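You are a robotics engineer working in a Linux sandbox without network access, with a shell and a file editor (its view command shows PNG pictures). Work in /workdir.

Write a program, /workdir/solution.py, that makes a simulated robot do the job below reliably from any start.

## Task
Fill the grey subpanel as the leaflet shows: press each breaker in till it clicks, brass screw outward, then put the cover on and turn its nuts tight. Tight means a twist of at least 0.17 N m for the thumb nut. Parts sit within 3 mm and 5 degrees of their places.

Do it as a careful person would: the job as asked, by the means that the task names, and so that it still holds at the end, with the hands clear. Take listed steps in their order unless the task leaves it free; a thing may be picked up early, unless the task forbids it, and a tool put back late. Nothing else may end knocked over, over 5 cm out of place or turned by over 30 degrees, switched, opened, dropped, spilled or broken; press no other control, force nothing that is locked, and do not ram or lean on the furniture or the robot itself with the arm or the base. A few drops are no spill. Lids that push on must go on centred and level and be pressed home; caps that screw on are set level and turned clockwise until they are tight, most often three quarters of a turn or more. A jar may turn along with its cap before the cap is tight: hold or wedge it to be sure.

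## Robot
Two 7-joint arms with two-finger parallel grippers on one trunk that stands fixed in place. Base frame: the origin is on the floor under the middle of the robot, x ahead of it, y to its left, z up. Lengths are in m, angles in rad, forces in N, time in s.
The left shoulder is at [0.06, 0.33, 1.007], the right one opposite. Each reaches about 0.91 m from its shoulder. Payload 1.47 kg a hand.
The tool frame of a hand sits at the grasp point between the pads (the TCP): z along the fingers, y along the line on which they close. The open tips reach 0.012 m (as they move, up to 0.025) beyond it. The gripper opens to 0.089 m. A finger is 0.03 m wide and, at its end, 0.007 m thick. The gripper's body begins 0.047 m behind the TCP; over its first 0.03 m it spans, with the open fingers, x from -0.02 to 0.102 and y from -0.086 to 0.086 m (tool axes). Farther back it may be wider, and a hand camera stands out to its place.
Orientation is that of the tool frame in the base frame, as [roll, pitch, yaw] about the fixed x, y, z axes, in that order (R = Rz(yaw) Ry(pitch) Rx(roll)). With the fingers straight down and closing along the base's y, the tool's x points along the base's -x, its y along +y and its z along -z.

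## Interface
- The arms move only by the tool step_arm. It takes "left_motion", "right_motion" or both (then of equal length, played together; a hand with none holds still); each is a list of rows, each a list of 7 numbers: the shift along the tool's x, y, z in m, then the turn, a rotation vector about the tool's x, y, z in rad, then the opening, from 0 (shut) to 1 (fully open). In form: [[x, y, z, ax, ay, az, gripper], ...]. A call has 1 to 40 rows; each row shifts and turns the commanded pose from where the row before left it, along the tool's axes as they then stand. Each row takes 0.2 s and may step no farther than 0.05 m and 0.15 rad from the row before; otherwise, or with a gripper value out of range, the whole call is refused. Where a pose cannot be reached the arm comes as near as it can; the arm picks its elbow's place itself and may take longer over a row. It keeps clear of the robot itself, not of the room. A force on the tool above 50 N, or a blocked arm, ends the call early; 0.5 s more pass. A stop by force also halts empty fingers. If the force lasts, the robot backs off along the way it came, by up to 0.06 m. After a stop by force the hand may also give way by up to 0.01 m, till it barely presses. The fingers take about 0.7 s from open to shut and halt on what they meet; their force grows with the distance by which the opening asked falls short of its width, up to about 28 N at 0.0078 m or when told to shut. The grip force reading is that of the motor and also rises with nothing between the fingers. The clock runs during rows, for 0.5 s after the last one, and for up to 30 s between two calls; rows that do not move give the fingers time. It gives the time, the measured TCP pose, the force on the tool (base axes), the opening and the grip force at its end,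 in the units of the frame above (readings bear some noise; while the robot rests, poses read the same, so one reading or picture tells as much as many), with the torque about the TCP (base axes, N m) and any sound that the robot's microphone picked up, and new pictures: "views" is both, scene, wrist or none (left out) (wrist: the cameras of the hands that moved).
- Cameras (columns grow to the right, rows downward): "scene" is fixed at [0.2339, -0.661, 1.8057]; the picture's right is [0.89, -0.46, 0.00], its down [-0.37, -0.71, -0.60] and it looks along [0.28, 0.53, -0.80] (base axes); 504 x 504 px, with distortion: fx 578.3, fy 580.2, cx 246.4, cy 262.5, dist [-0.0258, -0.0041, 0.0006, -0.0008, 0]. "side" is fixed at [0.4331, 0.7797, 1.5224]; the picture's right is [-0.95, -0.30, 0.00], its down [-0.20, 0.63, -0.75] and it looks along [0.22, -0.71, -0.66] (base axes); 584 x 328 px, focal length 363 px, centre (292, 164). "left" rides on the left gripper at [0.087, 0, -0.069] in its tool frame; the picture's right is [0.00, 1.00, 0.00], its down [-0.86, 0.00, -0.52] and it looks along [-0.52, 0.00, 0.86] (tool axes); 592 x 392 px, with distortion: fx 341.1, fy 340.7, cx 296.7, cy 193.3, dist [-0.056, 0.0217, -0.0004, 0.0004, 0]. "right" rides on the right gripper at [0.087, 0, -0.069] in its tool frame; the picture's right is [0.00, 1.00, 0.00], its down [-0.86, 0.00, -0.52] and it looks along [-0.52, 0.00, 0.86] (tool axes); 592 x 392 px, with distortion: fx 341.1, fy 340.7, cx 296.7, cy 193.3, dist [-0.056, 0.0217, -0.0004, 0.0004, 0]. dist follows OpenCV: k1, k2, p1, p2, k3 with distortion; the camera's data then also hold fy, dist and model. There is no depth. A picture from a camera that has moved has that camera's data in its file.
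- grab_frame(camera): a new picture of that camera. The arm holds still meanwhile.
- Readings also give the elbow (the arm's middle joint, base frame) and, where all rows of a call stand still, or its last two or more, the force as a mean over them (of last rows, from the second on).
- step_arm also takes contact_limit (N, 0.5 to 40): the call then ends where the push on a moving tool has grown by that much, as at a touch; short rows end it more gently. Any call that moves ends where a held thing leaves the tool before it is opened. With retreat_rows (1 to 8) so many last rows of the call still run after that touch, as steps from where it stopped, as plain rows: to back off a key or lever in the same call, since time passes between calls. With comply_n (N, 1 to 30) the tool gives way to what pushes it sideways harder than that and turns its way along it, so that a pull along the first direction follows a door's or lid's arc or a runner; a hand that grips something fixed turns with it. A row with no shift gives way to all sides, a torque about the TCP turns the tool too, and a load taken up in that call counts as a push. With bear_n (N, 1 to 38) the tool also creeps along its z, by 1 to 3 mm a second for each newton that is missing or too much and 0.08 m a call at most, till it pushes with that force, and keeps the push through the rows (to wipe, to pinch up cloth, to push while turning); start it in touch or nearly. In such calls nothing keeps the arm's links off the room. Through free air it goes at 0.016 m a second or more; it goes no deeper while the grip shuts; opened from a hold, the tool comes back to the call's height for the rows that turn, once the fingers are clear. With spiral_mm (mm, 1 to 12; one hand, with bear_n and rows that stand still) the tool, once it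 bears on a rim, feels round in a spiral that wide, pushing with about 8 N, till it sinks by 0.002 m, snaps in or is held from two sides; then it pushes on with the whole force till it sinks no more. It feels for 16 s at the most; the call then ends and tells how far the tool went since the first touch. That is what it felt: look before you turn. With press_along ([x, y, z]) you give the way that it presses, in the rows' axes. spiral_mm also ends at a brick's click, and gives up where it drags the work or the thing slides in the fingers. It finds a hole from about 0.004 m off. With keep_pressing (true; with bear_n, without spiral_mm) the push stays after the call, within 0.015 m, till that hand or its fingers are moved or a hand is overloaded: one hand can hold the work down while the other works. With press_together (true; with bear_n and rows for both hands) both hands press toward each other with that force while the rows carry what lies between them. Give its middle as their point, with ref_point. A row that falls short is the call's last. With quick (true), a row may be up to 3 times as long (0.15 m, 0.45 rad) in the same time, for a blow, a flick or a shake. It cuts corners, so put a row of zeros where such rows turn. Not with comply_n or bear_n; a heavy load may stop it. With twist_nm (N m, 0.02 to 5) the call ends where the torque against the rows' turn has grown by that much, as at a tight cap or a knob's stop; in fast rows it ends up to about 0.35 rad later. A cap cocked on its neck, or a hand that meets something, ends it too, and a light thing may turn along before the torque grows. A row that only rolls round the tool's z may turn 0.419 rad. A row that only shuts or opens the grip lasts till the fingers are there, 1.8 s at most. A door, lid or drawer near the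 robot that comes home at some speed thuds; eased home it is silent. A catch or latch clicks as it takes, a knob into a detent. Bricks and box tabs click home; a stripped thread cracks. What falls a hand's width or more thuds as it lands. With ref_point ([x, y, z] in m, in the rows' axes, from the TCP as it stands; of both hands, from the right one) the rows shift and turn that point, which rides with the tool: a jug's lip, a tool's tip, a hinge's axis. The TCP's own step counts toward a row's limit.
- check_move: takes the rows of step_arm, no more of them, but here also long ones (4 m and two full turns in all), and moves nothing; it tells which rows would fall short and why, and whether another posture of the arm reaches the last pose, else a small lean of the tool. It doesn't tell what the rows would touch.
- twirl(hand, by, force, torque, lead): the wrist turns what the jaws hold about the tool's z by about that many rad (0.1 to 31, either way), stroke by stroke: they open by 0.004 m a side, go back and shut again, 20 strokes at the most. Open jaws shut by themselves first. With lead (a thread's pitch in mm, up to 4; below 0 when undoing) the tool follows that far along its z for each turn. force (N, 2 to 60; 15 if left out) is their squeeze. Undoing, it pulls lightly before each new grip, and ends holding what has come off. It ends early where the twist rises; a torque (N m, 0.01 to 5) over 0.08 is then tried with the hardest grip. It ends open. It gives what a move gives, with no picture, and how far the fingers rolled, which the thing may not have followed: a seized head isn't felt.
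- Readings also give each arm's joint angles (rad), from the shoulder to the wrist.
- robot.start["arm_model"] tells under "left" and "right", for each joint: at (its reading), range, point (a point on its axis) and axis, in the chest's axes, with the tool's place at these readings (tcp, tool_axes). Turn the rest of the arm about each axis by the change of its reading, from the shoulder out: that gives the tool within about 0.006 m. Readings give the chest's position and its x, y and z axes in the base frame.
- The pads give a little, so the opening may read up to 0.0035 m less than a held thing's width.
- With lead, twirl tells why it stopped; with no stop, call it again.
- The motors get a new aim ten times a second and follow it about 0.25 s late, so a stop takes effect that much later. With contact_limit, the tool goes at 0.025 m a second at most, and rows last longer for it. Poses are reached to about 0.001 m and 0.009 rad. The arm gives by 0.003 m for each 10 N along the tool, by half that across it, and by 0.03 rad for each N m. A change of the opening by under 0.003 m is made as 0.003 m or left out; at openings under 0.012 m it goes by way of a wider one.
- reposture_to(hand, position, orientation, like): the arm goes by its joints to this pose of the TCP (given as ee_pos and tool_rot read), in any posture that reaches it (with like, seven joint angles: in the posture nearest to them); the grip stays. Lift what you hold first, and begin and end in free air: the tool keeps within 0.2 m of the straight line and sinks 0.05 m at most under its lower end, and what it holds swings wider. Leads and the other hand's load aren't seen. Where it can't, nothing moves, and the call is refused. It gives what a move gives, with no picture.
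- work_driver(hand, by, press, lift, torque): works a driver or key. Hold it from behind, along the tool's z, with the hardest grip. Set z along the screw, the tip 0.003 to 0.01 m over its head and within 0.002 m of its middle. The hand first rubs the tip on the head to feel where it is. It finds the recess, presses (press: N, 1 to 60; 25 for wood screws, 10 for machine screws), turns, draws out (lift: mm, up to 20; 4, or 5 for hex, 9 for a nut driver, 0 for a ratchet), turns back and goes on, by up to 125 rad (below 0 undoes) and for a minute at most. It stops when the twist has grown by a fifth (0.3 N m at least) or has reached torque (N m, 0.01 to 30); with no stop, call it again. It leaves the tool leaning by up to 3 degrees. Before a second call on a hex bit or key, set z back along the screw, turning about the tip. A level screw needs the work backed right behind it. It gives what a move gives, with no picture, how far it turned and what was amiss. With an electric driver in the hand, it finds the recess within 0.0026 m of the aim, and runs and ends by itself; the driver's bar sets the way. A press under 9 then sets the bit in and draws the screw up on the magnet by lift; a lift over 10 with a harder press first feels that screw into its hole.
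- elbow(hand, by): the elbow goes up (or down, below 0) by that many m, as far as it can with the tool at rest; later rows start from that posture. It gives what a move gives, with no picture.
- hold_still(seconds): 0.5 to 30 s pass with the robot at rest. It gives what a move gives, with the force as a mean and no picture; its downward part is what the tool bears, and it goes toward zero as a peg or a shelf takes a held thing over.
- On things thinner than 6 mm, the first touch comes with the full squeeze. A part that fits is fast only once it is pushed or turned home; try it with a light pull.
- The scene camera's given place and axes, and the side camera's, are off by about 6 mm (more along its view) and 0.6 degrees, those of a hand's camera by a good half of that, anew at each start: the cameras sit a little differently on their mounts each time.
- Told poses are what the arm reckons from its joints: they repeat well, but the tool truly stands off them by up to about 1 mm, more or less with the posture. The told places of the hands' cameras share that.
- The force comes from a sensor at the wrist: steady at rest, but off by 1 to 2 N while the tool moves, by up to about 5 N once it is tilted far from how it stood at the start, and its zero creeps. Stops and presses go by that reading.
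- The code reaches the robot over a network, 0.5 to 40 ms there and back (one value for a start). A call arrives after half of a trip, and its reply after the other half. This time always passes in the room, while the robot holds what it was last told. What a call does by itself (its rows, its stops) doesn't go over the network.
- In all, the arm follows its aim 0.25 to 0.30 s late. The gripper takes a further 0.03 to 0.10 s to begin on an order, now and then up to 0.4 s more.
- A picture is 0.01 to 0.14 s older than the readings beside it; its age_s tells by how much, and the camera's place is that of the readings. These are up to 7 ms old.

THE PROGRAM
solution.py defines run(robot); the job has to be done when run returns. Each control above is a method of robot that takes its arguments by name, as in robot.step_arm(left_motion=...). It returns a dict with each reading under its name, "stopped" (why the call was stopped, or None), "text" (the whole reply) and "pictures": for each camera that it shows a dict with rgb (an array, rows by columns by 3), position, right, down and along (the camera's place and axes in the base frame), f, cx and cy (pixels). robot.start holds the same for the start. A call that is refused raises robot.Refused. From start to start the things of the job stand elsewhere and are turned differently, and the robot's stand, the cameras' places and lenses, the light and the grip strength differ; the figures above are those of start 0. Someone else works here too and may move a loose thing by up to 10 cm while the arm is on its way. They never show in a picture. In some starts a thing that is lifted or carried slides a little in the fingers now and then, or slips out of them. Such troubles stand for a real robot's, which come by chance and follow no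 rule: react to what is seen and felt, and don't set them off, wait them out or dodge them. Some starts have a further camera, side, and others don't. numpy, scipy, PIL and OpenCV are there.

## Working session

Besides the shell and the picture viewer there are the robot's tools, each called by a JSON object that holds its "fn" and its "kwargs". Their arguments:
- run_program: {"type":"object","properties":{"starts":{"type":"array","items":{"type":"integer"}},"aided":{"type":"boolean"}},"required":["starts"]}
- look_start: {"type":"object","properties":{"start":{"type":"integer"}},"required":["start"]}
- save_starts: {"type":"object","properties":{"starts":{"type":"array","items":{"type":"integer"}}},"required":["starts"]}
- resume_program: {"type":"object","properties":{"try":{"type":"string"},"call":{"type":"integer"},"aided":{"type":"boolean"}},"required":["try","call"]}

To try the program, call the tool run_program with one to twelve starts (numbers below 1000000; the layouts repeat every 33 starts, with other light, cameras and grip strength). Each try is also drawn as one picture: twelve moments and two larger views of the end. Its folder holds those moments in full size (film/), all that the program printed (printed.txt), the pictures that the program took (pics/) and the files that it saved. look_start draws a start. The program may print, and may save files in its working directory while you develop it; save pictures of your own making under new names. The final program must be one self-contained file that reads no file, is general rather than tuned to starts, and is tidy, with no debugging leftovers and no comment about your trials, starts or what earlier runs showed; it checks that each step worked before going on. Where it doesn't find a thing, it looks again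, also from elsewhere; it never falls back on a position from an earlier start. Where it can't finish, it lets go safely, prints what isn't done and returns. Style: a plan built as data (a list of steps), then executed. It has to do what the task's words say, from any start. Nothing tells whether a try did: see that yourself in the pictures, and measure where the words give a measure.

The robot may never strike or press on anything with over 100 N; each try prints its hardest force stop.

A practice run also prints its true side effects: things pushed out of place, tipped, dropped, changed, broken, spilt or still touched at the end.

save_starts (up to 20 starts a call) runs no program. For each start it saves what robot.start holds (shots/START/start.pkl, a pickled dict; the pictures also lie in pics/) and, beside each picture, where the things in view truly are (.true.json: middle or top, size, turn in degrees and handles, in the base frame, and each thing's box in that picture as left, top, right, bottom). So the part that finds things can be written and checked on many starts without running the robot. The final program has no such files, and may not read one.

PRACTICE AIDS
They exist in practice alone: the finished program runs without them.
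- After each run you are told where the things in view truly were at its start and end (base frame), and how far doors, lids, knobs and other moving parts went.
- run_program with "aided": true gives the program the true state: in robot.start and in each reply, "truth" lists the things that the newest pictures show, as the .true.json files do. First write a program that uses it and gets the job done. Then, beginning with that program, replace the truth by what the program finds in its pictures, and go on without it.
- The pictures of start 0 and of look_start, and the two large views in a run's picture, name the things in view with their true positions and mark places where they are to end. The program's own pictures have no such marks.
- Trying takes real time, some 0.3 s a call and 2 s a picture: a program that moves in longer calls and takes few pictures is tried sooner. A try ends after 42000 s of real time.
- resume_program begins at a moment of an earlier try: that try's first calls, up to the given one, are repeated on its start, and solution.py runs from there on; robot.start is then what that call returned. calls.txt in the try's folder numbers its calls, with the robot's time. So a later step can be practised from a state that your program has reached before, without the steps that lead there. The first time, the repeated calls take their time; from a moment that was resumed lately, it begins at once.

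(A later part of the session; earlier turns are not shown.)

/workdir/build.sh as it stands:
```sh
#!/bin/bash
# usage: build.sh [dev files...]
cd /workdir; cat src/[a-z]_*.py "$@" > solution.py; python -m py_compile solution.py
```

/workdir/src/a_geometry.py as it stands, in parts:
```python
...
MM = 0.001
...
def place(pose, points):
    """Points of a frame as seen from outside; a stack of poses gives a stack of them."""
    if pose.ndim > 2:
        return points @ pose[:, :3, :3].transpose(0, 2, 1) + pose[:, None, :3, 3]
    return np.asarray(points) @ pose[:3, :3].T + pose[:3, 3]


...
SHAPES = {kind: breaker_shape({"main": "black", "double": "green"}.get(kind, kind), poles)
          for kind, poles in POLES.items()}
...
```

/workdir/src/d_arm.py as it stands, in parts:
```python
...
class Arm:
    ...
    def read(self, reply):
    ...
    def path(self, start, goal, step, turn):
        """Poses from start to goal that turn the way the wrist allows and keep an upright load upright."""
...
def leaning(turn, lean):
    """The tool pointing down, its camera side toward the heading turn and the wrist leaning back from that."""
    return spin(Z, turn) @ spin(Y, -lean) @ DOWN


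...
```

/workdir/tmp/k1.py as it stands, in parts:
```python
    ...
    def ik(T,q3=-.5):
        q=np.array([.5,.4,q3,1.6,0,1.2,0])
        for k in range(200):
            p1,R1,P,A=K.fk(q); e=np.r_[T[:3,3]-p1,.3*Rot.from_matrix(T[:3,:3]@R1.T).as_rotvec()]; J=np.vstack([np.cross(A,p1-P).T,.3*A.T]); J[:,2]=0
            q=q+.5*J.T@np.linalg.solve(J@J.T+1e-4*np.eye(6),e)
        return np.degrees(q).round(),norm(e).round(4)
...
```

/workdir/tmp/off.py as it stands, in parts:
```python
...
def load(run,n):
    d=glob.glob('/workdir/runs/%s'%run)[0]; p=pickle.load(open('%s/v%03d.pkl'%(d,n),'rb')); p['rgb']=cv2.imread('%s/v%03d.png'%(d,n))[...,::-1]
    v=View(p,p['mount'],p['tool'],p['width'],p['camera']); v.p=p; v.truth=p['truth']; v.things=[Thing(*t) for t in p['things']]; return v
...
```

```bash
cd /workdir && grep -n -A14 "HOP white \[ 694" runs/023_start200/log.txt | cut -c1-170 | head -40; python - <<'EOF'
import json, glob, numpy as np
ys=[]
for s in range(33):
    seen={}
    for f in glob.glob(f'/workdir/shots/{s}/pics/*.true.json'):
        j=json.load(open(f)); j=j if isinstance(j,list) else j.get('things',j)
        for u in j:
            if 'breaker' in u['name']: seen[tuple(np.round(u['centre'][:2],3))]=u['name'][:3]
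    o=sorted((y,x,n) for (x,y),n in seen.items())
    print(s, [(n,int(x*1000),int(y*1000)) for y,x,n in o[:3]+o[-1:]])
EOF
```

```text
350: 1278 c650  HOP white [ 694.3 -415.   774.6] tilt 0 right final c4.4 w25/34 lean 15>15 wind -152>-25 slack 26>23
351- 1287 c653   v128 follow flat white ok [ 0.8  1.2 -0.1  0.  -0.   0.2] e0.89 c0.94 s0.42  truth[-1.1  0.8  0.5] tilt 0
352- 1287 c653   v128 follow flat white ok [ 1.   0.9 -0.6  0.1  0.  -0.2] e0.95 c0.98 s0.34  truth[-0.9 -0.2  0.2] tilt 0
353- 1293 c656   touch free [-0.1 -0.3 -0.6] F [-0.9 -0.3 -0.5]  q [ 22  76 -72  52  56  95 131]
354- 1297 c659    ! thud stopped in row 7 (right hand): the held thing left the tool; the commanded pose is now the measured one
355-press the white breaker into slot 5 of the far row: the white slipped from the fingers
356- 1297 c659  RECOVER 1 v128
357- 1298 c660   forget white [ 704.3 -358.9  873.6] truth[-132.3  -15.1  -98.6] tilt 0
358- 1316 c666    REPOSTURE None right [  94.   34. -122.  122.   29.   79.  -39.] > [ 15. -17. -25. 124.  -8.  72.  -6.]
359- 1372 c681    REPOSTURE None left [  98.   31. -124.  122.   26.   78.  -36.] > [ 15. -17. -25. 124.  -8.  72.  -6.]
360- 1381 c687   v139 follow flat white ok [-1.5 -0.1  0.8 -0.   0.   0.5] e0.83 c0.90 s1.13  truth[ 0.6 -0.1 -0.6] tilt 0
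361- 1381 c687   v139 follow flat cover ok [-2.2  1.7  0.7 -0.1 -0.2  0.2] e0.92 c0.88 s2.10  truth[0.7 0.6 0.6] tilt 0
362- 1381 c687   v139 follow flat nut ok [-1.4  1.2 -0.5  0.  -0.   4.2] e0.85 c0.88 s1.13  truth[0.8 0.1 0.2] tilt 0
363- 1381 c687   v139 follow flat nut ok [-1.7 -0.4 -0.3  0.  -0.  59. ] e0.86 c0.89 s0.79  truth[11.1 52.3  0. ] tilt 0
364- 1381 c687  recovered; missing {'white': 1}
0 [('blu', 657, -460), ('whi', 734, -368), ('whi', 600, -366), ('dou', 563, 383)]
1 [('blu', 672, -430), ('red', 778, -422), ('whi', 672, -371), ('dou', 588, 363)]
2 [('red', 804, -440), ('blu', 592, -428), ('whi', 694, -413), ('dou', 594, 369)]
3 [('blu', 619, -415), ('whi', 733, -407), ('red', 829, -363), ('dou', 586, 396)]
4 [('red', 711, -419), ('blu', 601, -410), ('whi', 595, -365), ('dou', 568, 379)]
5 [('blu', 554, -430), ('red', 745, -419), ('whi', 588, -365), ('dou', 602, 344)]
6 [('blu', 627, -436), ('red', 738, -423), ('whi', 586, -384), ('dou', 585, 407)]
7 [('blu', 657, -466), ('red', 757, -432), ('whi', 607, -404), ('dou', 580, 401)]
8 [('blu', 647, -464), ('whi', 698, -418), ('red', 837, -324), ('dou', 587, 400)]
9 [('blu', 655, -452), ('red', 782, -425), ('whi', 595, -388), ('dou', 581, 405)]
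10 [('blu', 690, -444), ('red', 814, -399), ('whi', 696, -381), ('dou', 560, 399)]
11 [('blu', 685, -425), ('whi', 572, -405), ('red', 807, -366), ('dou', 580, 376)]
12 [('blu', 591, -457), ('whi', 647, -384), ('whi', 784, -373), ('dou', 590, 413)]
13 [('blu', 633, -461), ('whi', 620, -408), ('whi', 718, -398), ('dou', 566, 406)]
14 [('blu', 576, -442), ('red', 703, -439), ('whi', 705, -377), ('dou', 568, 389)]
15 [('blu', 573, -422), ('whi', 687, -390), ('whi', 591, -359), ('dou', 571, 402)]
16 [('blu', 623, -446), ('red', 775, -434), ('whi', 640, -374), ('dou', 590, 380)]
17 [('blu', 595, -448), ('red', 727, -405), ('whi', 613, -373), ('dou', 587, 387)]
18 [('blu', 597, -447), ('red', 746, -446), ('whi', 608, -377), ('dou', 601, 364)]
19 [('blu', 605, -433), ('red', 702, -421), ('whi', 592, -362), ('dou', 583, 377)]
20 [('red', 805, -427), ('blu', 570, -426), ('whi', 695, -377), ('dou', 583, 363)]
21 [('blu', 705, -462), ('red', 836, -431), ('whi', 702, -378), ('dou', 569, 387)]
22 [('blu', 570, -457), ('red', 719, -419), ('whi', 605, -395), ('dou', 599, 379)]
23 [('red', 699, -459), ('blu', 602, -451), ('whi', 566, -399), ('dou', 576, 388)]
24 [('blu', 566, -424), ('red', 740, -417), ('whi', 574, -368), ('dou', 586, 384)]
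25 [('blu', 583, -448), ('red', 800, -430), ('whi', 576, -372), ('dou', 591, 392)]
26 [('blu', 561, -441), ('red', 706, -422), ('whi', 606, -377), ('dou', 600, 376)]
27 [('blu', 605, -414), ('whi', 595, -365), ('red', 814, -324), ('dou', 571, 373)]
28 [('blu', 592, -444), ('red', 836, -442), ('whi', 697, -413), ('dou', 565, 404)]
29 [('blu', 617, -447), ('whi', 696, -391), ('whi', 586, -381), ('dou', 578, 379)]
30 [('blu', 652, -454), ('red', 767, -437), ('whi', 610, -392), ('dou', 579, 376)]
31 [('blu', 574, -426), ('red', 692, -426), ('whi', 555, -375), ('dou', 567, 370)]
32 [('blu', 615, -453), ('whi', 736, -394), ('whi', 567, -393), ('dou', 575, 384)]
```

```bash
cd /workdir && sed -n 364,385p runs/023_start200/log.txt | cut -c1-170; tail -3 runs/023_start200/log.txt | cut -c1-200; ls runs/023_start200; cat runs/023_start200/*.json 2>/dev/null | head -c 600
```

```text
 1381 c687  recovered; missing {'white': 1}
 1414 c690  HOP white [ 571.4 -373.9  775.6] tilt 0 right stage [ 594. -364.] tilt 0 c5.6 w25/34 lean 25>25 wind 10>94 slack 313>193
 1419 c692   v140 follow flat white ok [ 0.1 -0.5 -0.5  0.   0.  -0.4] e0.88 c0.96 s0.37  truth[ 0.5  0.4 -0. ] tilt 0
 1423 c694   touch free [-0.7 -0.4 -0.4] F [ 1.1 -0.5  0.3]  q [ 24  16 -24 136  57   7 -55]
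 1430 c699   v141 held white [ 0.4 -0.1 -0.2  0.   0.1  0.1] e0.89 c0.93 s0.27 tilt 0.1 truth[-0.4  0.7  1. ] tilt 0
 1436 c700   touch HIT [1.6 0.9 6.1] F [-0.5 -1.2  1.1] seat[-157.9 -329.7  -12.     0.1   -0.  -101.6] q [  21   32  -38  110   54   59 -126]
 1436 c700   let go seat [-157.9 -329.7  -12.     0.1   -0.  -101.6] F [-0.5 -1.2  1.1]
 1439 c703   v142 follow flat white ok [ 1.4  1.2 -0.2 -0.  -0.  -0.3] e0.82 c0.92 s0.37  truth[0.6 0.8 1.4] tilt 0
 1439 c704  HOP white [ 595.4 -362.8  774.6] tilt 0 right final c1.8 w25/34 lean 20>20 wind -107>-26 slack 167>46
 1446 c706   v143 follow flat white ok [0.8 0.2 0.1 0.  0.  0.1] e0.84 c0.96 s0.41  truth[-0.3  0.6  1.3] tilt 0
 1451 c708   touch free [ 0.1 -0.3 -0.1] F [-0.2 -0.2 -1. ]  q [ 62  64 -74 104  47  64  76]
 1458 c712   v144 held white [ 0.3  0.1  0.5 -0.2  0.  -0. ] e0.96 c0.86 s0.31 tilt 0.3 truth[-0.4  0.4  0.8] tilt 0
 1458 c712   v144 panel [ 0.1  0.1  0.1 -0.1  0.2  0. ] e0.95
 1467 c720   touch free [ 0.1  0.5 -0.4] F [ 1.2  0.  -1. ] seat[-0.   0.2 53.6 -0.1 -0.1 -0.2] q [ 52  61 -51  62  42  55   8]
 1468 c721   v145 held white [-0.   0.   0.1 -0.   0.1  0. ] e0.98 c0.87 s0.31 tilt 0.4 truth[-0.6 -0.   1.4] tilt 0
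 1468 c721   v145 panel [ 0.1  0.1 -0.1 -0.1  0.1  0. ] e0.92
 1472 c724   touch free [-1.1  0.2 -0.2] F [ 1.   0.4 -0.7] seat[-1.3 -0.  24.5 -0.1  0.1  0.2] q [ 53  63 -50  64  43  51   7]
 1472 c725   v146 held white [-0.1 -0.2  0.2  0.   0.  -0. ] e0.96 c0.90 s0.31 tilt 0.4 truth[-0.4  0.1  0.6] tilt 0
 1472 c725   v146 panel [-0.  -0.1 -0.  -0.1  0.2  0. ] e0.95
 1475 c727   let go seat [-0.3 -0.1 24.5 -0.1  0.  -0.2] F [ 0.7  0.  -1. ]
 1478 c730   v147 panel [ 0.1  0.  -0.2 -0.1  0.1  0. ] e0.93
 1478 c730   v147 follow free white ok [ 0.1  0.2 -0.1  0.2 -0.1  0. ] e0.90 c0.84 s0.41 seat[ 0.1  0.3  0.   0.2 -0.   0. ] truth[0.4 0.2 1.6] tilt 0
 2621 c1024  recovered; missing {'white': 1}
press the white breaker into slot 6 of the near row: no white is to be seen
 2655 c1025 END ['press the white breaker into slot 6 of the near row'] 6 drift [0.3 0.6 1.4] real 4872 cpu 2077 rss 581
calls.txt
film
film.png
log.txt
pics
printed.txt
solution.py
state0.pkl
state138.pkl
state194.pkl
state249.pkl
state320.pkl
state381.pkl
state40.pkl
state415.pkl
state467.pkl
state508.pkl
state616.pkl
state649.pkl
state739.pkl
state84.pkl
v001.pkl
v001.png
v002.pkl
v002.png
v003.pkl
v003.png
v004.pkl
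v004.png
v005.pkl
v005.png
v006.pkl
v006.png
v007.pkl
v007.png
v008.pkl
v008.png
v009.pkl
v009.png
v010.pkl
v010.png
v011.pkl
v011.png
v012.pkl
v012.png
v013.pkl
v013.png
v014.pkl
v014.png
v015.pkl
v015.png
v016.pkl
v016.png
v017.pkl
v017.png
v018.pkl
v018.png
v019.pkl
v019.png
v020.pkl
v020.png
v021.pkl
v021.png
v022.pkl
v022.png
v023.pkl
v023.png
v024.pkl
v024.png
v025.pkl
v025.png
v026.pkl
v026.png
v027.pkl
v027.png
v028.pkl
v028.png
v029.pkl
v029.png
v030.pkl
v030.png
v031.pkl
v031.png
v032.pkl
v032.png
v033.pkl
v033.png
v034.pkl
v034.png
v035.pkl
v035.png
v036.pkl
v036.png
v037.pkl
v037.png
v038.pkl
v038.png
v039.pkl
v039.png
v040.pkl
v040.png
v041.pkl
v041.png
v042.pkl
v042.png
v043.pkl
v043.png
v044.pkl
v044.png
v045.pkl
v045.png
v046.pkl
v046.png
v047.pkl
v047.png
v048.pkl
v048.png
v049.pkl
v049.png
v050.pkl
v050.png
v051.pkl
v051.png
v052.pkl
v052.png
v053.pkl
v053.png
v054.pkl
v054.png
v055.pkl
v055.png
v056.pkl
v056.png
v057.pkl
v057.png
v058.pkl
v058.png
v059.pkl
v059.png
v060.pkl
v060.png
v061.pkl
v061.png
v062.pkl
v062.png
v063.pkl
v063.png
v064.pkl
v064.png
v065.pkl
v065.png
v066.pkl
v066.png
v067.pkl
v067.png
v068.pkl
v068.png
v069.pkl
v069.png
v070.pkl
v070.png
v071.pkl
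v071.png
v072.pkl
v072.png
v073.pkl
v073.png
v074.pkl
v074.png
v075.pkl
v075.png
v076.pkl
v076.png
v077.pkl
v077.png
v078.pkl
v078.png
v079.pkl
v079.png
v080.pkl
v080.png
v081.pkl
v081.png
v082.pkl
v082.png
v083.pkl
v083.png
v084.pkl
v084.png
v085.pkl
v085.png
v086.pkl
v086.png
v087.pkl
v087.png
v088.pkl
v088.png
v089.pkl
v089.png
v090.pkl
v090.png
v091.pkl
v091.png
v092.pkl
v092.png
v093.pkl
v093.png
v094.pkl
v094.png
v095.pkl
v095.png
v096.pkl
v096.png
v097.pkl
v097.png
v098.pkl
v098.png
v099.pkl
v099.png
v100.pkl
v100.png
v101.pkl
v101.png
v102.pkl
v102.png
v103.pkl
v103.png
v104.pkl
v104.png
v105.pkl
v105.png
v106.pkl
v106.png
v107.pkl
v107.png
v108.pkl
v108.png
v109.pkl
v109.png
v110.pkl
v110.png
v111.pkl
v111.png
v112.pkl
v112.png
v113.pkl
v113.png
v114.pkl
v114.png
v115.pkl
v115.png
v116.pkl
v116.png
v117.pkl
v117.png
v118.pkl
v118.png
v119.pkl
v119.png
v120.pkl
v120.png
v121.pkl
v121.png
v122.pkl
v122.png
v123.pkl
v123.png
v124.pkl
v124.png
v125.pkl
v125.png
v126.pkl
v126.png
v127.pkl
v127.png
v128.pkl
v128.png
v129.pkl
v129.png
v130.pkl
v130.png
v131.pkl
v131.png
v132.pkl
v132.png
v133.pkl
v133.png
v134.pkl
v134.png
v135.pkl
v135.png
v136.pkl
v136.png
v137.pkl
v137.png
v138.pkl
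v138.png
v139.pkl
v139.png
v140.pkl
v140.png
v141.pkl
v141.png
v142.pkl
v142.png
v143.pkl
v143.png
v144.pkl
v144.png
v145.pkl
v145.png
v146.pkl
v146.png
v147.pkl
v147.png
v148.pkl
v148.png
v149.pkl
v149.png
v150.pkl
v150.png
v151.pkl
v151.png
v152.pkl
v152.png
v153.pkl
v153.png
v154.pkl
v154.png
v155.pkl
v155.png
v156.pkl
v156.png
v157.pkl
v157.png
v158.pkl
v158.png
v159.pkl
v159.png
v160.pkl
v160.png
v161.pkl
v161.png
v162.pkl
v162.png
v163.pkl
v163.png
v164.pkl
v164.png
v165.pkl
v165.png
v166.pkl
v166.png
v167.pkl
v167.png
v168.pkl
v168.png
v169.pkl
v169.png
v170.pkl
v170.png
v171.pkl
v171.png
v172.pkl
v172.png
v173.pkl
v173.png
v174.pkl
v174.png
v175.pkl
v175.png
v176.pkl
v176.png
v177.pkl
v177.png
v178.pkl
v178.png
v179.pkl
v179.png
v180.pkl
v180.png
v181.pkl
v181.png
v182.pkl
v182.png
v183.pkl
v183.png
v184.pkl
v184.png
v185.pkl
v185.png
v186.pkl
v186.png
v187.pkl
v187.png
v188.pkl
v188.png
v189.pkl
v189.png
v190.pkl
v190.png
v191.pkl
v191.png
v192.pkl
v192.png
v193.pkl
v193.png
v194.pkl
v194.png
v195.pkl
v195.png
v196.pkl
v196.png
v197.pkl
v197.png
v198.pkl
v198.png
v199.pkl
v199.png
v200.pkl
v200.png
v201.pkl
v201.png
v202.pkl
v202.png
v203.pkl
v203.png
v204.pkl
v204.png
v205.pkl
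v205.png
v206.pkl
v206.png
v207.pkl
v207.png
v208.pkl
v208.png
v209.pkl
v209.png
v210.pkl
v210.png
v211.pkl
v211.png
v212.pkl
v212.png
v213.pkl
v213.png
v214.pkl
v214.png
v215.pkl
v215.png
v216.pkl
v216.png
v217.pkl
v217.png
v218.pkl
v218.png
v219.pkl
v219.png
v220.pkl
v220.png
v221.pkl
v221.png
v222.pkl
v222.png
v223.pkl
v223.png
v224.pkl
v224.png
v225.pkl
v225.png
v226.pkl
v226.png
v227.pkl
v227.png
v228.pkl
v228.png
v229.pkl
v229.png
v230.pkl
v230.png
v231.pkl
v231.png
v232.pkl
v232.png
v233.pkl
v233.png
v234.pkl
v234.png
v235.pkl
v235.png
v236.pkl
v236.png
v237.pkl
v237.png
v238.pkl
v238.png
v239.pkl
v239.png
v240.pkl
v240.png
v241.pkl
v241.png
v242.pkl
v242.png
v243.pkl
v243.png
v244.pkl
v244.png
v245.pkl
v245.png
v246.pkl
v246.png
v247.pkl
v247.png
v248.pkl
v248.png
v249.pkl
v249.png
v250.pkl
v250.png
v251.pkl
v251.png
v252.pkl
v252.png
v253.pkl
v253.png
v254.pkl
v254.png
v255.pkl
v255.png
v256.pkl
v256.png
v257.pkl
v257.png
v258.pkl
v258.png
v259.pkl
v259.png
v260.pkl
v260.png
v261.pkl
v261.png
v262.pkl
v262.png
v263.pkl
v263.png
v264.pkl
v264.png
v265.pkl
v265.png
v266.pkl
v266.png
v267.pkl
v267.png
v268.pkl
v268.png
v269.pkl
v269.png
v270.pkl
v270.png
v271.pkl
v271.png
v272.pkl
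v272.png
```

View /workdir/runs/023_start200/film.png

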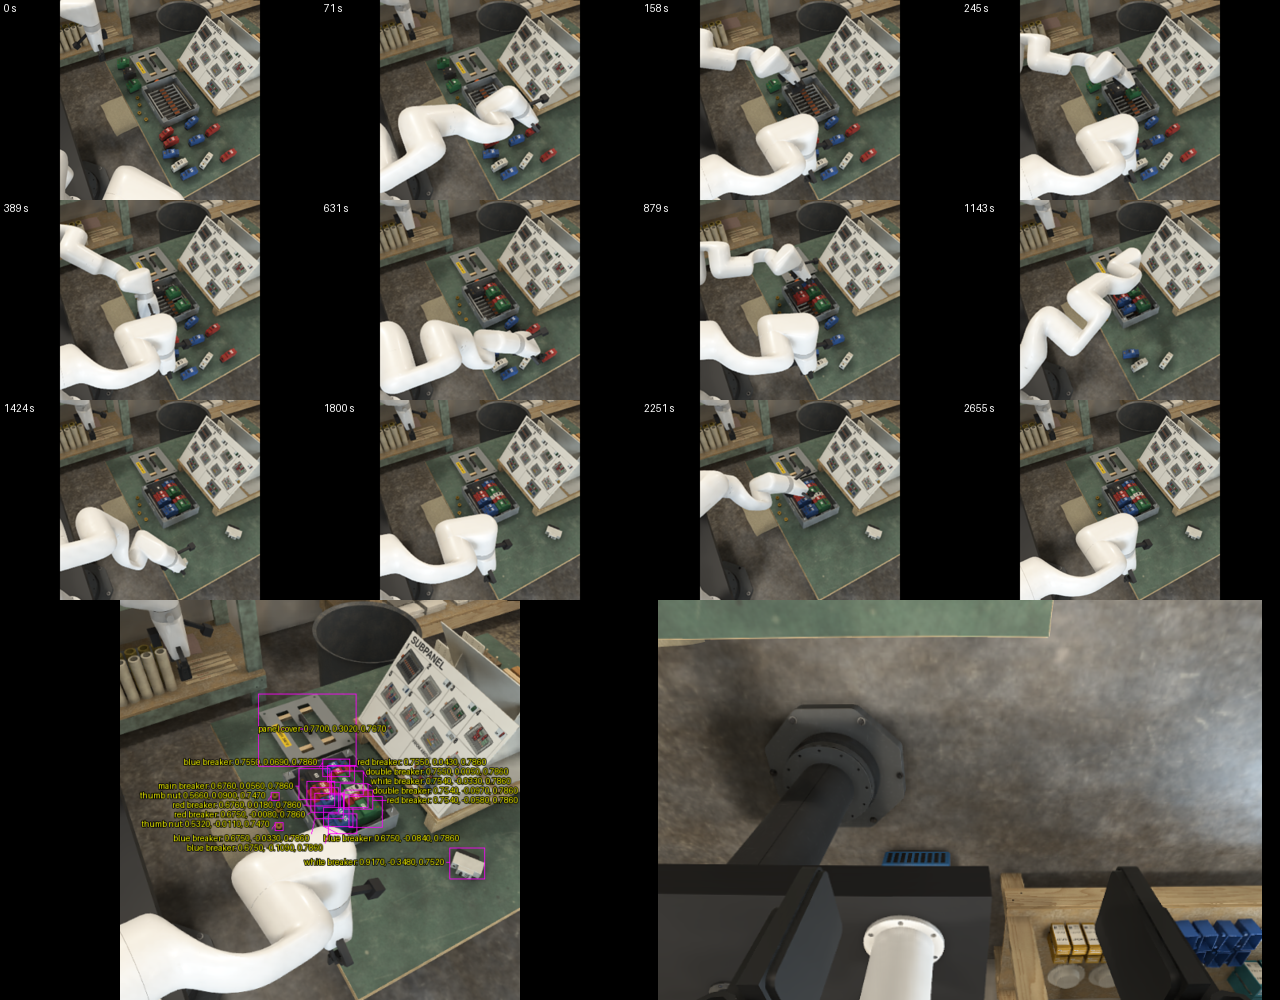

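```bash
cd /workdir && cat > solution.py <<'EOF'
import numpy as np, cv2
from scipy.spatial.transform import Rotation
OPEN = 0
def run(robot):
    s = robot.start
    R = Rotation.from_euler('xyz', s['right_tool_rot'])
    up = R.inv().apply([0, 0, 1.0])
    o = robot.step_arm(right_motion=[[*(up * 0.0333), 0, 0, 0, OPEN]] * 3)
    print(o['clock'], o['stopped'], o['right_ee_pos'], o['right_grip_width'])
    last = None
    for k in range(45):
        o = robot.grab_frame(camera='scene')
        b = [(np.round(np.array(u['centre']) * 1000).tolist(), u.get('tilt'), u.get('turn')) for u in o.get('truth', []) if 'blue' in u['name'] and u['centre'][1] < -0.25]
        print(k, o.get('clock'), b, o['text'][:60].replace('\n', ' ') if k == 0 else '')
    o = robot.hold_still(seconds=0.5); print(o['clock'], o.get('heard'), o['right_grip_width'])
EOF
```

```text
(no output)
```

{"fn": "resume_program", "kwargs": {"try": "028_start301", "call": 514, "aided": true}}

```text
start 301: the program ran to its end; ended at 891 s after 47 calls; force stops 0; side effects: subpanel lights on the floor; picture: runs/030_start301/film.png
truly, at the start (base frame, m): main breaker middle [0.606, 0.3, 0.776], turned -92.0 degrees; red breaker middle [0.734, -0.304, 0.775], turned -87.0 degrees; red breaker middle [0.711, -0.418, 0.775], turned -106.0 degrees; blue breaker middle [0.812, -0.228, 0.775], turned -70.0 degrees; white breaker middle [0.723, -0.351, 0.775], turned -84.0 degrees; blue breaker middle [0.708, -0.223, 0.775], turned -89.0 degrees; blue breaker middle [0.611, -0.319, 0.775], turned -82.0 degrees; blue breaker middle [0.601, -0.41, 0.775], turned -91.0 degrees; red breaker middle [0.6, -0.207, 0.775], turned -78.0 degrees; double breaker middle [0.58, 0.194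, 0.776], turned -99.0 degrees; white breaker middle [0.595, -0.365, 0.775], turned -90.0 degrees; red breaker middle [0.564, -0.259, 0.775], turned -91.0 degrees; double breaker middle [0.568, 0.38, 0.776], turned -103.0 degrees; panel cover middle [0.77, 0.302, 0.767], turned -90.0 degrees; thumb nut middle [0.559, 0.074, 0.747], turned -123.0 degrees; thumb nut middle [0.554, 0.003, 0.747], turned -74.0 degrees
truly, at the end (base frame, m): main breaker middle [0.675, 0.056, 0.786], turned -90.0 degrees; red breaker middle [0.755, 0.043, 0.786], turned 90.0 degrees; red breaker middle [0.675, 0.018, 0.786], turned -90.0 degrees; blue breaker middle [0.812, -0.228, 0.775], turned -70.0 degrees; white breaker middle [0.723, -0.351, 0.775], turned -84.0 degrees; blue breaker middle [0.755, 0.069, 0.786], turned 90.0 degrees; blue breaker middle [0.643, -0.171, 0.776], turned -87.0 degrees; blue breaker middle [0.497, -0.132, 0.012], turned 157.0 degrees; red breaker middle [0.755, -0.058, 0.786], turned 90.0 degrees; double breaker middle [0.755, 0.005, 0.786], turned 90.0 degrees; white breaker middle [0.595, -0.365, 0.775], turned -90.0 degrees; red breaker middle [0.675, -0.007, 0.786], turned -90.0 degrees; double breaker middle [0.755, -0.096, 0.786], turned 90.0 degrees; panel cover middle [0.77, 0.302, 0.767], turned -90.0 degrees; thumb nut middle [0.559, 0.074, 0.747], turned -123.0 degrees; thumb nut middle [0.554, 0.003, 0.747], turned -74.0 degrees
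888.9 stopped in row 3 (right hand): the held thing left the tool; the commanded pose is now the measured one [0.5957, -0.41, 0.9111] 0.0
0 None [([470.0, -406.0, 760.0], 173, None)] taken
1 None [([456.0, -403.0, 729.0], 138, None)] 
2 None [([450.0, -402.0, 711.0], 119, None)] 
3 None [([438.0, -400.0, 664.0], 82, None)] 
4 None [([428.0, -398.0, 618.0], 54, None)] 
5 None [([421.0, -397.0, 583.0], 35, None)] 
6 None [([409.0, -396.0, 522.0], 8, None)] 
7 None [([397.0, -394.0, 451.0], 22, None)] 
8 None [([385.0, -392.0, 371.0], 50, None)] 
9 None [([377.0, -391.0, 312.0], 69, None)] 
10 None [([366.0, -390.0, 216.0], 97, None)] 
11 None [([356.0, -389.0, 110.0], 125, None)] 
12 None [([349.0, -388.0, 36.0], 144, None)] 
13 None [([357.0, -371.0, 78.0], 127, None)] 
14 None [([368.0, -348.0, 122.0], 94, None)] 
15 None [([373.0, -336.0, 138.0], 75, None)] 
16 None [([382.0, -318.0, 154.0], 47, None)] 
17 None [([392.0, -299.0, 161.0], 21, None)] 
18 None [([402.0, -281.0, 158.0], 20, None)] 
19 None [([408.0, -268.0, 150.0], 35, None)] 
20 None [] 
21 None [] 
22 None [] 
23 None [] 
24 None [] 
25 None [] 
26 None [] 
27 None [] 
28 None [] 
29 None [] 
30 None [] 
31 None [] 
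32 None [] 
33 None [] 
34 None [] 
35 None [] 
36 None [] 
37 None [] 
38 None [] 
39 None [] 
40 None [] 
41 None [] 
42 None [] 
43 None [] 
44 None [] 
891.2 None 0.0
```

```bash
cd /workdir && cat > solution.py <<'EOF'
import numpy as np, cv2, json
from scipy.spatial.transform import Rotation
def run(robot):
    cfg = json.load(open('/workdir/tmp/cfg.json')); me = cfg.pop(0); json.dump(cfg, open('/workdir/tmp/cfg.json', 'w'))
    under, rows = me
    s = robot.start; w = s['right_grip_width']
    OPEN = max(0, (w - under / 1000) / 0.0888)
    R = Rotation.from_euler('xyz', s['right_tool_rot'])
    up = R.inv().apply([0, 0, 1.0])
    o = robot.step_arm(right_motion=[[0, 0, 0, 0, 0, 0, OPEN]] * 2)
    print(me, 'width', w, s['right_grasp_force'], '>', o['right_grip_width'], o['right_grasp_force'], o['clock'])
    o = robot.step_arm(right_motion=[[*(up * 0.1 / rows), 0, 0, 0, OPEN]] * rows)
    print(o['clock'], str(o['stopped'])[:50], o['right_ee_pos'], o['right_grip_width'], o['right_grasp_force'], o.get('heard'))
    for k in range(3):
        o = robot.grab_frame(camera='scene')
        print([(np.round(np.array(u['centre']) * 1000).astype(int).tolist(), u.get('tilt')) for u in o.get('truth', []) if 'blue' in u['name'] and u['centre'][1] < -0.25], end=' ')
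    o = robot.hold_still(seconds=1.5); o = robot.grab_frame(camera='scene')
    print('END', [(np.round(np.array(u['centre']) * 1000).astype(int).tolist(), u.get('tilt')) for u in o.get('truth', []) if 'blue' in u['name'] and u['centre'][1] < -0.25])
EOF
echo '[[2,3]]' > tmp/cfg.json
```

```text
(no output)
```

{"fn": "resume_program", "kwargs": {"try": "028_start301", "call": 514, "aided": true}}

```text
start 301: the program ran to its end; ended at 892 s after 7 calls; force stops 0; side effects: subpanel lights is still touched; picture: runs/031_start301/film.png
truly, at the start (base frame, m): main breaker middle [0.606, 0.3, 0.776], turned -92.0 degrees; red breaker middle [0.734, -0.304, 0.775], turned -87.0 degrees; red breaker middle [0.711, -0.418, 0.775], turned -106.0 degrees; blue breaker middle [0.812, -0.228, 0.775], turned -70.0 degrees; white breaker middle [0.723, -0.351, 0.775], turned -84.0 degrees; blue breaker middle [0.708, -0.223, 0.775], turned -89.0 degrees; blue breaker middle [0.611, -0.319, 0.775], turned -82.0 degrees; blue breaker middle [0.601, -0.41, 0.775], turned -91.0 degrees; red breaker middle [0.6, -0.207, 0.775], turned -78.0 degrees; double breaker middle [0.58, 0.194, 0.776], turned -99.0 degrees; white breaker middle [0.595, -0.365, 0.775], turned -90.0 degrees; red breaker middle [0.564, -0.259, 0.775], turned -91.0 degrees; double breaker middle [0.568, 0.38, 0.776], turned -103.0 degrees; panel cover middle [0.77, 0.302, 0.767], turned -90.0 degrees; thumb nut middle [0.559, 0.074, 0.747], turned -123.0 degrees; thumb nut middle [0.554, 0.003, 0.747], turned -74.0 degrees
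truly, at the end (base frame, m): red breaker middle [0.755, 0.043, 0.786], turned 90.0 degrees; blue breaker middle [0.812, -0.228, 0.775], turned -70.0 degrees; white breaker middle [0.723, -0.351, 0.775], turned -84.0 degrees; blue breaker middle [0.755, 0.069, 0.786], turned 90.0 degrees; blue breaker middle [0.643, -0.171, 0.776], turned -87.0 degrees; blue breaker middle [0.601, -0.41, 0.875], turned -91.0 degrees; red breaker middle [0.755, -0.058, 0.786], turned 90.0 degrees; double breaker middle [0.755, 0.005, 0.786], turned 90.0 degrees; white breaker middle [0.595, -0.365, 0.775], turned -90.0 degrees; double breaker middle [0.755, -0.096, 0.786], turned 90.0 degrees; panel cover middle [0.77, 0.302, 0.767], turned -90.0 degrees; thumb nut middle [0.559, 0.074, 0.747], turned -123.0 degrees; thumb nut middle [0.552, -0.118, 0.747], turned -76.0 degrees
[2, 3] width 0.0248 28.1 > 0.0248 17.5 888.5
889.7 None [0.5956, -0.4101, 0.9102] 0.0248 17.1 None
[([600, -410, 875], 0)] [([600, -410, 875], 0)] [([600, -410, 875], 0)] END [([601, -410, 875], 0)]
```

```bash
cd /workdir && sed -i '/o = robot.step_arm(right_motion=\[\[0, 0, 0, 0, 0, 0, OPEN\]\] \* 2)/c\    o = s' solution.py && echo '[[2,3],[30,4],[2,4]]' > tmp/cfg.json
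```

```text
(no output)
```

{"fn": "resume_program", "kwargs": {"try": "028_start301", "call": 514, "aided": true}}

```text
start 301: the program ran to its end; ended at 891 s after 6 calls; force stops 0; side effects: subpanel lights is still touched; picture: runs/032_start301/film.png
truly, at the start (base frame, m): main breaker middle [0.606, 0.3, 0.776], turned -92.0 degrees; red breaker middle [0.734, -0.304, 0.775], turned -87.0 degrees; red breaker middle [0.711, -0.418, 0.775], turned -106.0 degrees; blue breaker middle [0.812, -0.228, 0.775], turned -70.0 degrees; white breaker middle [0.723, -0.351, 0.775], turned -84.0 degrees; blue breaker middle [0.708, -0.223, 0.775], turned -89.0 degrees; blue breaker middle [0.611, -0.319, 0.775], turned -82.0 degrees; blue breaker middle [0.601, -0.41, 0.775], turned -91.0 degrees; red breaker middle [0.6, -0.207, 0.775], turned -78.0 degrees; double breaker middle [0.58, 0.194, 0.776], turned -99.0 degrees; white breaker middle [0.595, -0.365, 0.775], turned -90.0 degrees; red breaker middle [0.564, -0.259, 0.775], turned -91.0 degrees; double breaker middle [0.568, 0.38, 0.776], turned -103.0 degrees; panel cover middle [0.77, 0.302, 0.767], turned -90.0 degrees; thumb nut middle [0.559, 0.074, 0.747], turned -123.0 degrees; thumb nut middle [0.554, 0.003, 0.747], turned -74.0 degrees
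truly, at the end (base frame, m): red breaker middle [0.755, 0.043, 0.786], turned 90.0 degrees; blue breaker middle [0.812, -0.228, 0.775], turned -70.0 degrees; white breaker middle [0.723, -0.351, 0.775], turned -84.0 degrees; blue breaker middle [0.755, 0.069, 0.786], turned 90.0 degrees; blue breaker middle [0.643, -0.171, 0.776], turned -87.0 degrees; blue breaker middle [0.6, -0.41, 0.876], turned -91.0 degrees; red breaker middle [0.755, -0.058, 0.786], turned 90.0 degrees; double breaker middle [0.755, 0.005, 0.786], turned 90.0 degrees; white breaker middle [0.595, -0.365, 0.775], turned -90.0 degrees; double breaker middle [0.755, -0.096, 0.786], turned 90.0 degrees; panel cover middle [0.77, 0.302, 0.767], turned -90.0 degrees; thumb nut middle [0.559, 0.074, 0.747], turned -123.0 degrees; thumb nut middle [0.552, -0.118, 0.747], turned -76.0 degrees
[2, 3] width 0.0248 28.1 > 0.0248 28.1 887.6
888.8 None [0.5952, -0.4103, 0.9108] 0.0248 17.5 None
[([600, -410, 876], 0)] [([600, -410, 876], 0)] [([600, -410, 876], 0)] END [([600, -410, 876], 0)]
```

{"fn": "resume_program", "kwargs": {"try": "028_start301", "call": 514, "aided": true}}

```text
start 301: the program ran to its end; ended at 891 s after 6 calls; force stops 0; side effects: subpanel lights is still touched; picture: runs/033_start301/film.png
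truly, at the start (base frame, m): main breaker middle [0.606, 0.3, 0.776], turned -92.0 degrees; red breaker middle [0.734, -0.304, 0.775], turned -87.0 degrees; red breaker middle [0.711, -0.418, 0.775], turned -106.0 degrees; blue breaker middle [0.812, -0.228, 0.775], turned -70.0 degrees; white breaker middle [0.723, -0.351, 0.775], turned -84.0 degrees; blue breaker middle [0.708, -0.223, 0.775], turned -89.0 degrees; blue breaker middle [0.611, -0.319, 0.775], turned -82.0 degrees; blue breaker middle [0.601, -0.41, 0.775], turned -91.0 degrees; red breaker middle [0.6, -0.207, 0.775], turned -78.0 degrees; double breaker middle [0.58, 0.194, 0.776], turned -99.0 degrees; white breaker middle [0.595, -0.365, 0.775], turned -90.0 degrees; red breaker middle [0.564, -0.259, 0.775], turned -91.0 degrees; double breaker middle [0.568, 0.38, 0.776], turned -103.0 degrees; panel cover middle [0.77, 0.302, 0.767], turned -90.0 degrees; thumb nut middle [0.559, 0.074, 0.747], turned -123.0 degrees; thumb nut middle [0.554, 0.003, 0.747], turned -74.0 degrees
truly, at the end (base frame, m): red breaker middle [0.755, 0.043, 0.786], turned 90.0 degrees; blue breaker middle [0.812, -0.228, 0.775], turned -70.0 degrees; white breaker middle [0.723, -0.351, 0.775], turned -84.0 degrees; blue breaker middle [0.755, 0.069, 0.786], turned 90.0 degrees; blue breaker middle [0.643, -0.171, 0.776], turned -87.0 degrees; blue breaker middle [0.601, -0.41, 0.875], turned -91.0 degrees; red breaker middle [0.755, -0.058, 0.786], turned 90.0 degrees; double breaker middle [0.755, 0.005, 0.786], turned 90.0 degrees; white breaker middle [0.595, -0.365, 0.775], turned -90.0 degrees; double breaker middle [0.755, -0.096, 0.786], turned 90.0 degrees; panel cover middle [0.77, 0.302, 0.767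], turned -90.0 degrees; thumb nut middle [0.559, 0.074, 0.747], turned -123.0 degrees; thumb nut middle [0.552, -0.118, 0.747], turned -76.0 degrees
[30, 4] width 0.0248 28.1 > 0.0248 28.1 887.6
889.0 None [0.5954, -0.4102, 0.9108] 0.0248 28.2 None
[([600, -410, 876], 0)] [([600, -410, 876], 0)] [([600, -410, 876], 0)] END [([601, -410, 875], 0)]
```

{"fn": "resume_program", "kwargs": {"try": "028_start301", "call": 514, "aided": true}}

```text
start 301: the program ran to its end; ended at 891 s after 6 calls; force stops 0; side effects: subpanel lights is still touched; picture: runs/034_start301/film.png
truly, at the start (base frame, m): main breaker middle [0.606, 0.3, 0.776], turned -92.0 degrees; red breaker middle [0.734, -0.304, 0.775], turned -87.0 degrees; red breaker middle [0.711, -0.418, 0.775], turned -106.0 degrees; blue breaker middle [0.812, -0.228, 0.775], turned -70.0 degrees; white breaker middle [0.723, -0.351, 0.775], turned -84.0 degrees; blue breaker middle [0.708, -0.223, 0.775], turned -89.0 degrees; blue breaker middle [0.611, -0.319, 0.775], turned -82.0 degrees; blue breaker middle [0.601, -0.41, 0.775], turned -91.0 degrees; red breaker middle [0.6, -0.207, 0.775], turned -78.0 degrees; double breaker middle [0.58, 0.194, 0.776], turned -99.0 degrees; white breaker middle [0.595, -0.365, 0.775], turned -90.0 degrees; red breaker middle [0.564, -0.259, 0.775], turned -91.0 degrees; double breaker middle [0.568, 0.38, 0.776], turned -103.0 degrees; panel cover middle [0.77, 0.302, 0.767], turned -90.0 degrees; thumb nut middle [0.559, 0.074, 0.747], turned -123.0 degrees; thumb nut middle [0.554, 0.003, 0.747], turned -74.0 degrees
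truly, at the end (base frame, m): red breaker middle [0.755, 0.043, 0.786], turned 90.0 degrees; blue breaker middle [0.812, -0.228, 0.775], turned -70.0 degrees; white breaker middle [0.723, -0.351, 0.775], turned -84.0 degrees; blue breaker middle [0.755, 0.069, 0.786], turned 90.0 degrees; blue breaker middle [0.643, -0.171, 0.776], turned -87.0 degrees; blue breaker middle [0.6, -0.41, 0.875], turned -91.0 degrees; red breaker middle [0.755, -0.058, 0.786], turned 90.0 degrees; double breaker middle [0.755, 0.005, 0.786], turned 90.0 degrees; white breaker middle [0.595, -0.365, 0.775], turned -90.0 degrees; double breaker middle [0.755, -0.096, 0.786], turned 90.0 degrees; panel cover middle [0.77, 0.302, 0.767], turned -90.0 degrees; thumb nut middle [0.559, 0.074, 0.747], turned -123.0 degrees; thumb nut middle [0.552, -0.118, 0.747], turned -76.0 degrees
[2, 4] width 0.0248 28.1 > 0.0248 28.1 887.6
889.0 None [0.5954, -0.4101, 0.9108] 0.0248 17.5 None
[([600, -410, 876], 0)] [([600, -410, 876], 0)] [([600, -410, 876], 0)] END [([600, -410, 875], 0)]
```

```bash
cd /workdir && ./build.sh && cp solution.py tmp/sol_now.py && cat > tmp/ej.py <<'EOF'
# own rough model: a breaker slides out between two servo-driven pads
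import sys, mujoco, numpy as np
sys.path.insert(0, '/workdir/tmp'); from sol_now import SHAPES, leaning, shift, spin, tip, place, MM
from scipy.spatial.transform import Rotation
sh = SHAPES['red']
def model(lean, cx, damp, tc, mu):
    T = leaning(0, lean); corner = place(T, [-0.015, 0, 0]); q = Rotation.from_matrix(T[:3, :3]).as_quat()[[3, 0, 1, 2]]
    pos = np.array([cx, 0, 0.040]) - corner
    ass = ''.join('<mesh name="m%d" vertex="%s"/>' % (k, ' '.join('%.5f' % x for x in s.ravel())) for k, s in enumerate(sh.solids))
    f = lambda v: ' '.join(map(str, v))
    pads = ''.join(f'<body gravcomp="1"><joint name="j{k}" type="slide" axis="0 {s} 0" damping="15" armature="0.05"/><geom name="p{k}" priority="1" type="box" size="0.015 0.0035 0.021" pos="0 {s*0.0035} -0.021" mass="0.03" friction="1 0.005 0.0001" condim="4" solref="0.005 1"/></body>' for k, s in enumerate((-1, 1)))
    return mujoco.MjModel.from_xml_string(f'''<mujoco><option timestep="0.002" cone="elliptic" integrator="implicitfast"><flag multiccd="enable"/></option><default><geom friction="{mu} 0.002 0.0001" solref="{tc} {damp}"/></default><asset>{ass}</asset><worldbody><geom name="t" type="box" size="2 2 0.02" pos="0 0 -0.12"/>
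<body><freejoint/>{''.join('<geom type="mesh" mesh="m%d" density="900"/>' % k for k in range(len(sh.solids)))}</body><body pos="{f(pos)}" quat="{f(q)}">{pads}</body></worldbody>
<equality><joint joint1="j0" joint2="j1" solref="0.005 1"/></equality><actuator><position joint="j0" kp="14000" forcerange="-28 28"/><position joint="j1" kp="14000" forcerange="-28 28"/></actuator></mujoco>''')
def trial(rng, under, cx, h, damp, tc, mu):
    m = model(25, cx + rng.normal() * 0.001, damp, tc, mu); m.geom_pos[0, 2] = -0.02 - h; d = mujoco.MjData(m)
    d.qpos[7:] = 0.01245; d.ctrl[:] = max(0, 0.01245 - abs(under) / 2000); d.qpos[2] = rng.normal() * 0.002; mujoco.mj_step(m, d, 60)
    m.geom_friction[-2:] = [rng.uniform(0.002, 0.01), 1e-5, 1e-5]
    if under < 0: d.ctrl[:] = 0.016; d.qvel[3:6] = rng.normal(size=3) * 0.3
    w = 0
    for _ in range(120):
        mujoco.mj_step(m, d, 5)
        if not w and d.qpos[2] < -0.034: w = np.linalg.norm(d.qvel[3:6]); v = -d.qvel[2]
    c = d.xipos[1]; return np.hypot(c[0], c[1]) * 1000, d.xmat[1][8] > 0.9, w, v if w else 0
if __name__ == '__main__':
  for damp, tc, mu in ((1, 0.005, 0.6), (0.4, 0.005, 0.6)):
    print('damp', damp)
    for under, cx, h in [(-8, -8, 100), (30, -13, 100), (30, -8, 100), (30, -3, 100), (30, 2, 100), (2, -13, 100), (2, -8, 100), (2, 2, 100), (30, -8, 75), (30, -8, 35), (2, -8, 75), (2, -8, 35)]:
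        rng = np.random.default_rng(0); r = np.array([trial(rng, under, cx * MM, h * MM, damp, tc, mu) for _ in range(60)])
        print(under, cx, h, 'dist', np.percentile(r[:, 0], [25, 50, 75, 90, 100]).round(), 'upright %.2f spin %.1f v %.2f' % tuple(r[:, 1:].mean(0)))
EOF
python tmp/ej.py
```

```text
damp 1
-8 -8 100 dist [ 8. 41. 42. 50. 59.] upright 0.40 spin 0.6 v 0.87
30 -13 100 dist [28. 44. 52. 62. 74.] upright 0.08 spin 18.3 v 1.21
30 -8 100 dist [  9.  43.  64.  75. 189.] upright 0.30 spin 14.6 v 1.11
30 -3 100 dist [ 14.  38.  69.  89. 119.] upright 0.25 spin 10.6 v 1.06
30 2 100 dist [  8.  14.  27.  49. 114.] upright 0.67 spin 7.0 v 0.90
2 -13 100 dist [ 1.  4.  7.  9. 12.] upright 1.00 spin 1.5 v 0.82
2 -8 100 dist [1. 2. 3. 4. 6.] upright 1.00 spin 0.8 v 0.83
2 2 100 dist [ 5.  5.  8. 10. 14.] upright 1.00 spin 0.7 v 0.83
30 -8 75 dist [ 289.  460.  565.  812. 1091.] upright 0.05 spin 14.6 v 1.11
30 -8 35 dist [ 373.  603.  933. 1569. 6511.] upright 0.10 spin 14.6 v 1.11
2 -8 75 dist [106. 237. 401. 596. 925.] upright 0.13 spin 0.8 v 0.83
2 -8 35 dist [ 324.  594.  644.  843. 5610.] upright 0.15 spin 0.8 v 0.83
damp 0.4
-8 -8 100 dist [ 47.  68. 167. 187. 254.] upright 0.10 spin 0.6 v 0.87
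30 -13 100 dist [ 64.  98. 206. 261. 389.] upright 0.00 spin 18.3 v 1.21
30 -8 100 dist [ 84. 139. 211. 293. 415.] upright 0.07 spin 14.6 v 1.11
30 -3 100 dist [ 67. 136. 204. 290. 366.] upright 0.08 spin 10.6 v 1.06
30 2 100 dist [ 12.  64. 138. 243. 411.] upright 0.50 spin 7.0 v 0.90
2 -13 100 dist [ 12. 146. 188. 234. 255.] upright 0.40 spin 1.5 v 0.82
2 -8 100 dist [ 59. 138. 165. 223. 443.] upright 0.33 spin 0.8 v 0.83
2 2 100 dist [  5.  36. 142. 236. 250.] upright 0.65 spin 0.7 v 0.83
30 -8 75 dist [ 1904.  2542.  3758.  4269. 11082.] upright 0.10 spin 14.6 v 1.11
30 -8 35 dist [ 5651. 15096. 20807. 26838. 27329.] upright 0.10 spin 14.6 v 1.11
2 -8 75 dist [1604. 1950. 3003. 4044. 6631.] upright 0.10 spin 0.8 v 0.83
2 -8 35 dist [ 511.  586.  690.  839. 1115.] upright 0.18 spin 0.8 v 0.83
```

```bash
cd /workdir && python - <<'EOF'
s=open('tmp/ej.py').read()
s=s.replace('def model(lean, cx, damp, tc, mu):','def model(lean, cx, damp, tc, mu, h):').replace('pos="0 0 -0.12"','pos="0 0 {-0.02-h}"').replace('damp, tc, mu); m.geom_pos[0, 2] = -0.02 - h;','damp, tc, mu, h);')
s=s.replace("w = np.linalg.norm(d.qvel[3:6]); v = -d.qvel[2]","w = np.linalg.norm(d.qvel[3:6]); v = -d.qvel[2]; d.qvel[3:6] += rng.normal(size=3) * 0.6; d.qvel[1] += 0.12 * (rng.random() < 0.5)")
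s=s.replace("((1, 0.005, 0.6), (0.4, 0.005, 0.6))","((1, 0.005, 0.6), (0.75, 0.005, 0.8))").replace("[(-8, -8, 100), (30, -13, 100), (30, -8, 100), (30, -3, 100), (30, 2, 100), (2, -13, 100), (2, -8, 100), (2, 2, 100), (30, -8, 75), (30, -8, 35), (2, -8, 75), (2, -8, 35)]","[(30, -8, 100), (30, -8, 80), (30, -8, 40), (2, -8, 100), (2, -8, 80), (2, -8, 40), (3, -8, 100), (1.2, -8, 100)]").replace("range(60)","range(200)").replace("[25, 50, 75, 90, 100]","[50, 75, 90, 97, 100]")
open('tmp/ej.py','w').write(s)
EOF
python tmp/ej.py; cat > solution.py <<'EOF'
def run(robot):
    for w in (0, 22.8, 40, 22.8, 19, 48.3, 0, 48.3, 74, 13, 0, 13):
        o = robot.step_arm(left_motion=[[0, 0, 0, 0, 0, 0, w / 88.8]])
        print(w, o['left_grip_width'] * 1000, o['left_grasp_force'], end=' | ')
EOF
```

```text
damp 1
30 -8 100 dist [ 52.  65.  78.  97. 137.] upright 0.25 spin 11.1 v 1.07
30 -8 80 dist [ 41.  62.  72.  80. 120.] upright 0.34 spin 11.1 v 1.07
30 -8 40 dist [30. 54. 66. 75. 92.] upright 0.53 spin 12.7 v 0.73
2 -8 100 dist [14. 45. 57. 61. 63.] upright 0.63 spin 0.8 v 0.82
2 -8 80 dist [ 9. 40. 49. 57. 60.] upright 0.68 spin 0.8 v 0.82
2 -8 40 dist [ 1.  2.  3. 40. 40.] upright 0.94 spin 3.1 v 0.68
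3 -8 100 dist [14. 44. 59. 64. 71.] upright 0.65 spin 1.2 v 0.79
1.2 -8 100 dist [18. 44. 52. 59. 69.] upright 0.54 spin 0.4 v 0.83
damp 0.75
30 -8 100 dist [ 57.  77. 115. 166. 238.] upright 0.18 spin 11.1 v 1.07
30 -8 80 dist [ 49.  67.  85. 106. 140.] upright 0.28 spin 11.1 v 1.07
30 -8 40 dist [30. 49. 66. 77. 99.] upright 0.54 spin 12.8 v 0.71
2 -8 100 dist [ 44.  57.  63.  87. 142.] upright 0.44 spin 0.8 v 0.82
2 -8 80 dist [12. 44. 56. 62. 66.] upright 0.67 spin 0.8 v 0.82
2 -8 40 dist [ 1.  2.  4. 37. 41.] upright 0.95 spin 3.2 v 0.68
3 -8 100 dist [ 46.  61.  70.  90. 152.] upright 0.41 spin 1.2 v 0.79
1.2 -8 100 dist [ 41.  51.  58.  66. 162.] upright 0.40 spin 0.4 v 0.83
```

{"fn": "resume_program", "kwargs": {"try": "028_start301", "call": 514, "aided": true}}

```text
start 301: the program ran to its end; ended at 900 s after 12 calls; force stops 0; side effects: subpanel lights is still touched; picture: runs/035_start301/film.png
truly, at the start (base frame, m): main breaker middle [0.606, 0.3, 0.776], turned -92.0 degrees; red breaker middle [0.734, -0.304, 0.775], turned -87.0 degrees; red breaker middle [0.711, -0.418, 0.775], turned -106.0 degrees; blue breaker middle [0.812, -0.228, 0.775], turned -70.0 degrees; white breaker middle [0.723, -0.351, 0.775], turned -84.0 degrees; blue breaker middle [0.708, -0.223, 0.775], turned -89.0 degrees; blue breaker middle [0.611, -0.319, 0.775], turned -82.0 degrees; blue breaker middle [0.601, -0.41, 0.775], turned -91.0 degrees; red breaker middle [0.6, -0.207, 0.775], turned -78.0 degrees; double breaker middle [0.58, 0.194, 0.776], turned -99.0 degrees; white breaker middle [0.595, -0.365, 0.775], turned -90.0 degrees; red breaker middle [0.564, -0.259, 0.775], turned -91.0 degrees; double breaker middle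 [0.568, 0.38, 0.776], turned -103.0 degrees; panel cover middle [0.77, 0.302, 0.767], turned -90.0 degrees; thumb nut middle [0.559, 0.074, 0.747], turned -123.0 degrees; thumb nut middle [0.554, 0.003, 0.747], turned -74.0 degrees
truly, at the end (base frame, m): blue breaker middle [0.812, -0.228, 0.775], turned -70.0 degrees; white breaker middle [0.723, -0.351, 0.775], turned -84.0 degrees; blue breaker middle [0.601, -0.41, 0.776], turned -91.0 degrees; red breaker middle [0.755, -0.058, 0.786], turned 90.0 degrees; double breaker middle [0.755, 0.005, 0.786], turned 90.0 degrees; white breaker middle [0.595, -0.365, 0.775], turned -90.0 degrees; double breaker middle [0.755, -0.096, 0.786], turned 90.0 degrees; panel cover middle [0.77, 0.302, 0.767], turned -90.0 degrees; thumb nut middle [0.559, 0.074, 0.747], turned -123.0 degrees
0 0.0 22.8 | 22.8 22.700000000000003 0.1 | 40 40.0 0.1 | 22.8 22.700000000000003 0.0 | 19 18.9 0.0 | 48.3 48.099999999999994 0.0 | 0 0.0 20.8 | 48.3 48.300000000000004 0.0 | 74 74.5 0.1 | 13 12.4 0.0 | 0 0.0 22.2 | 13 12.7 0.2 |
```

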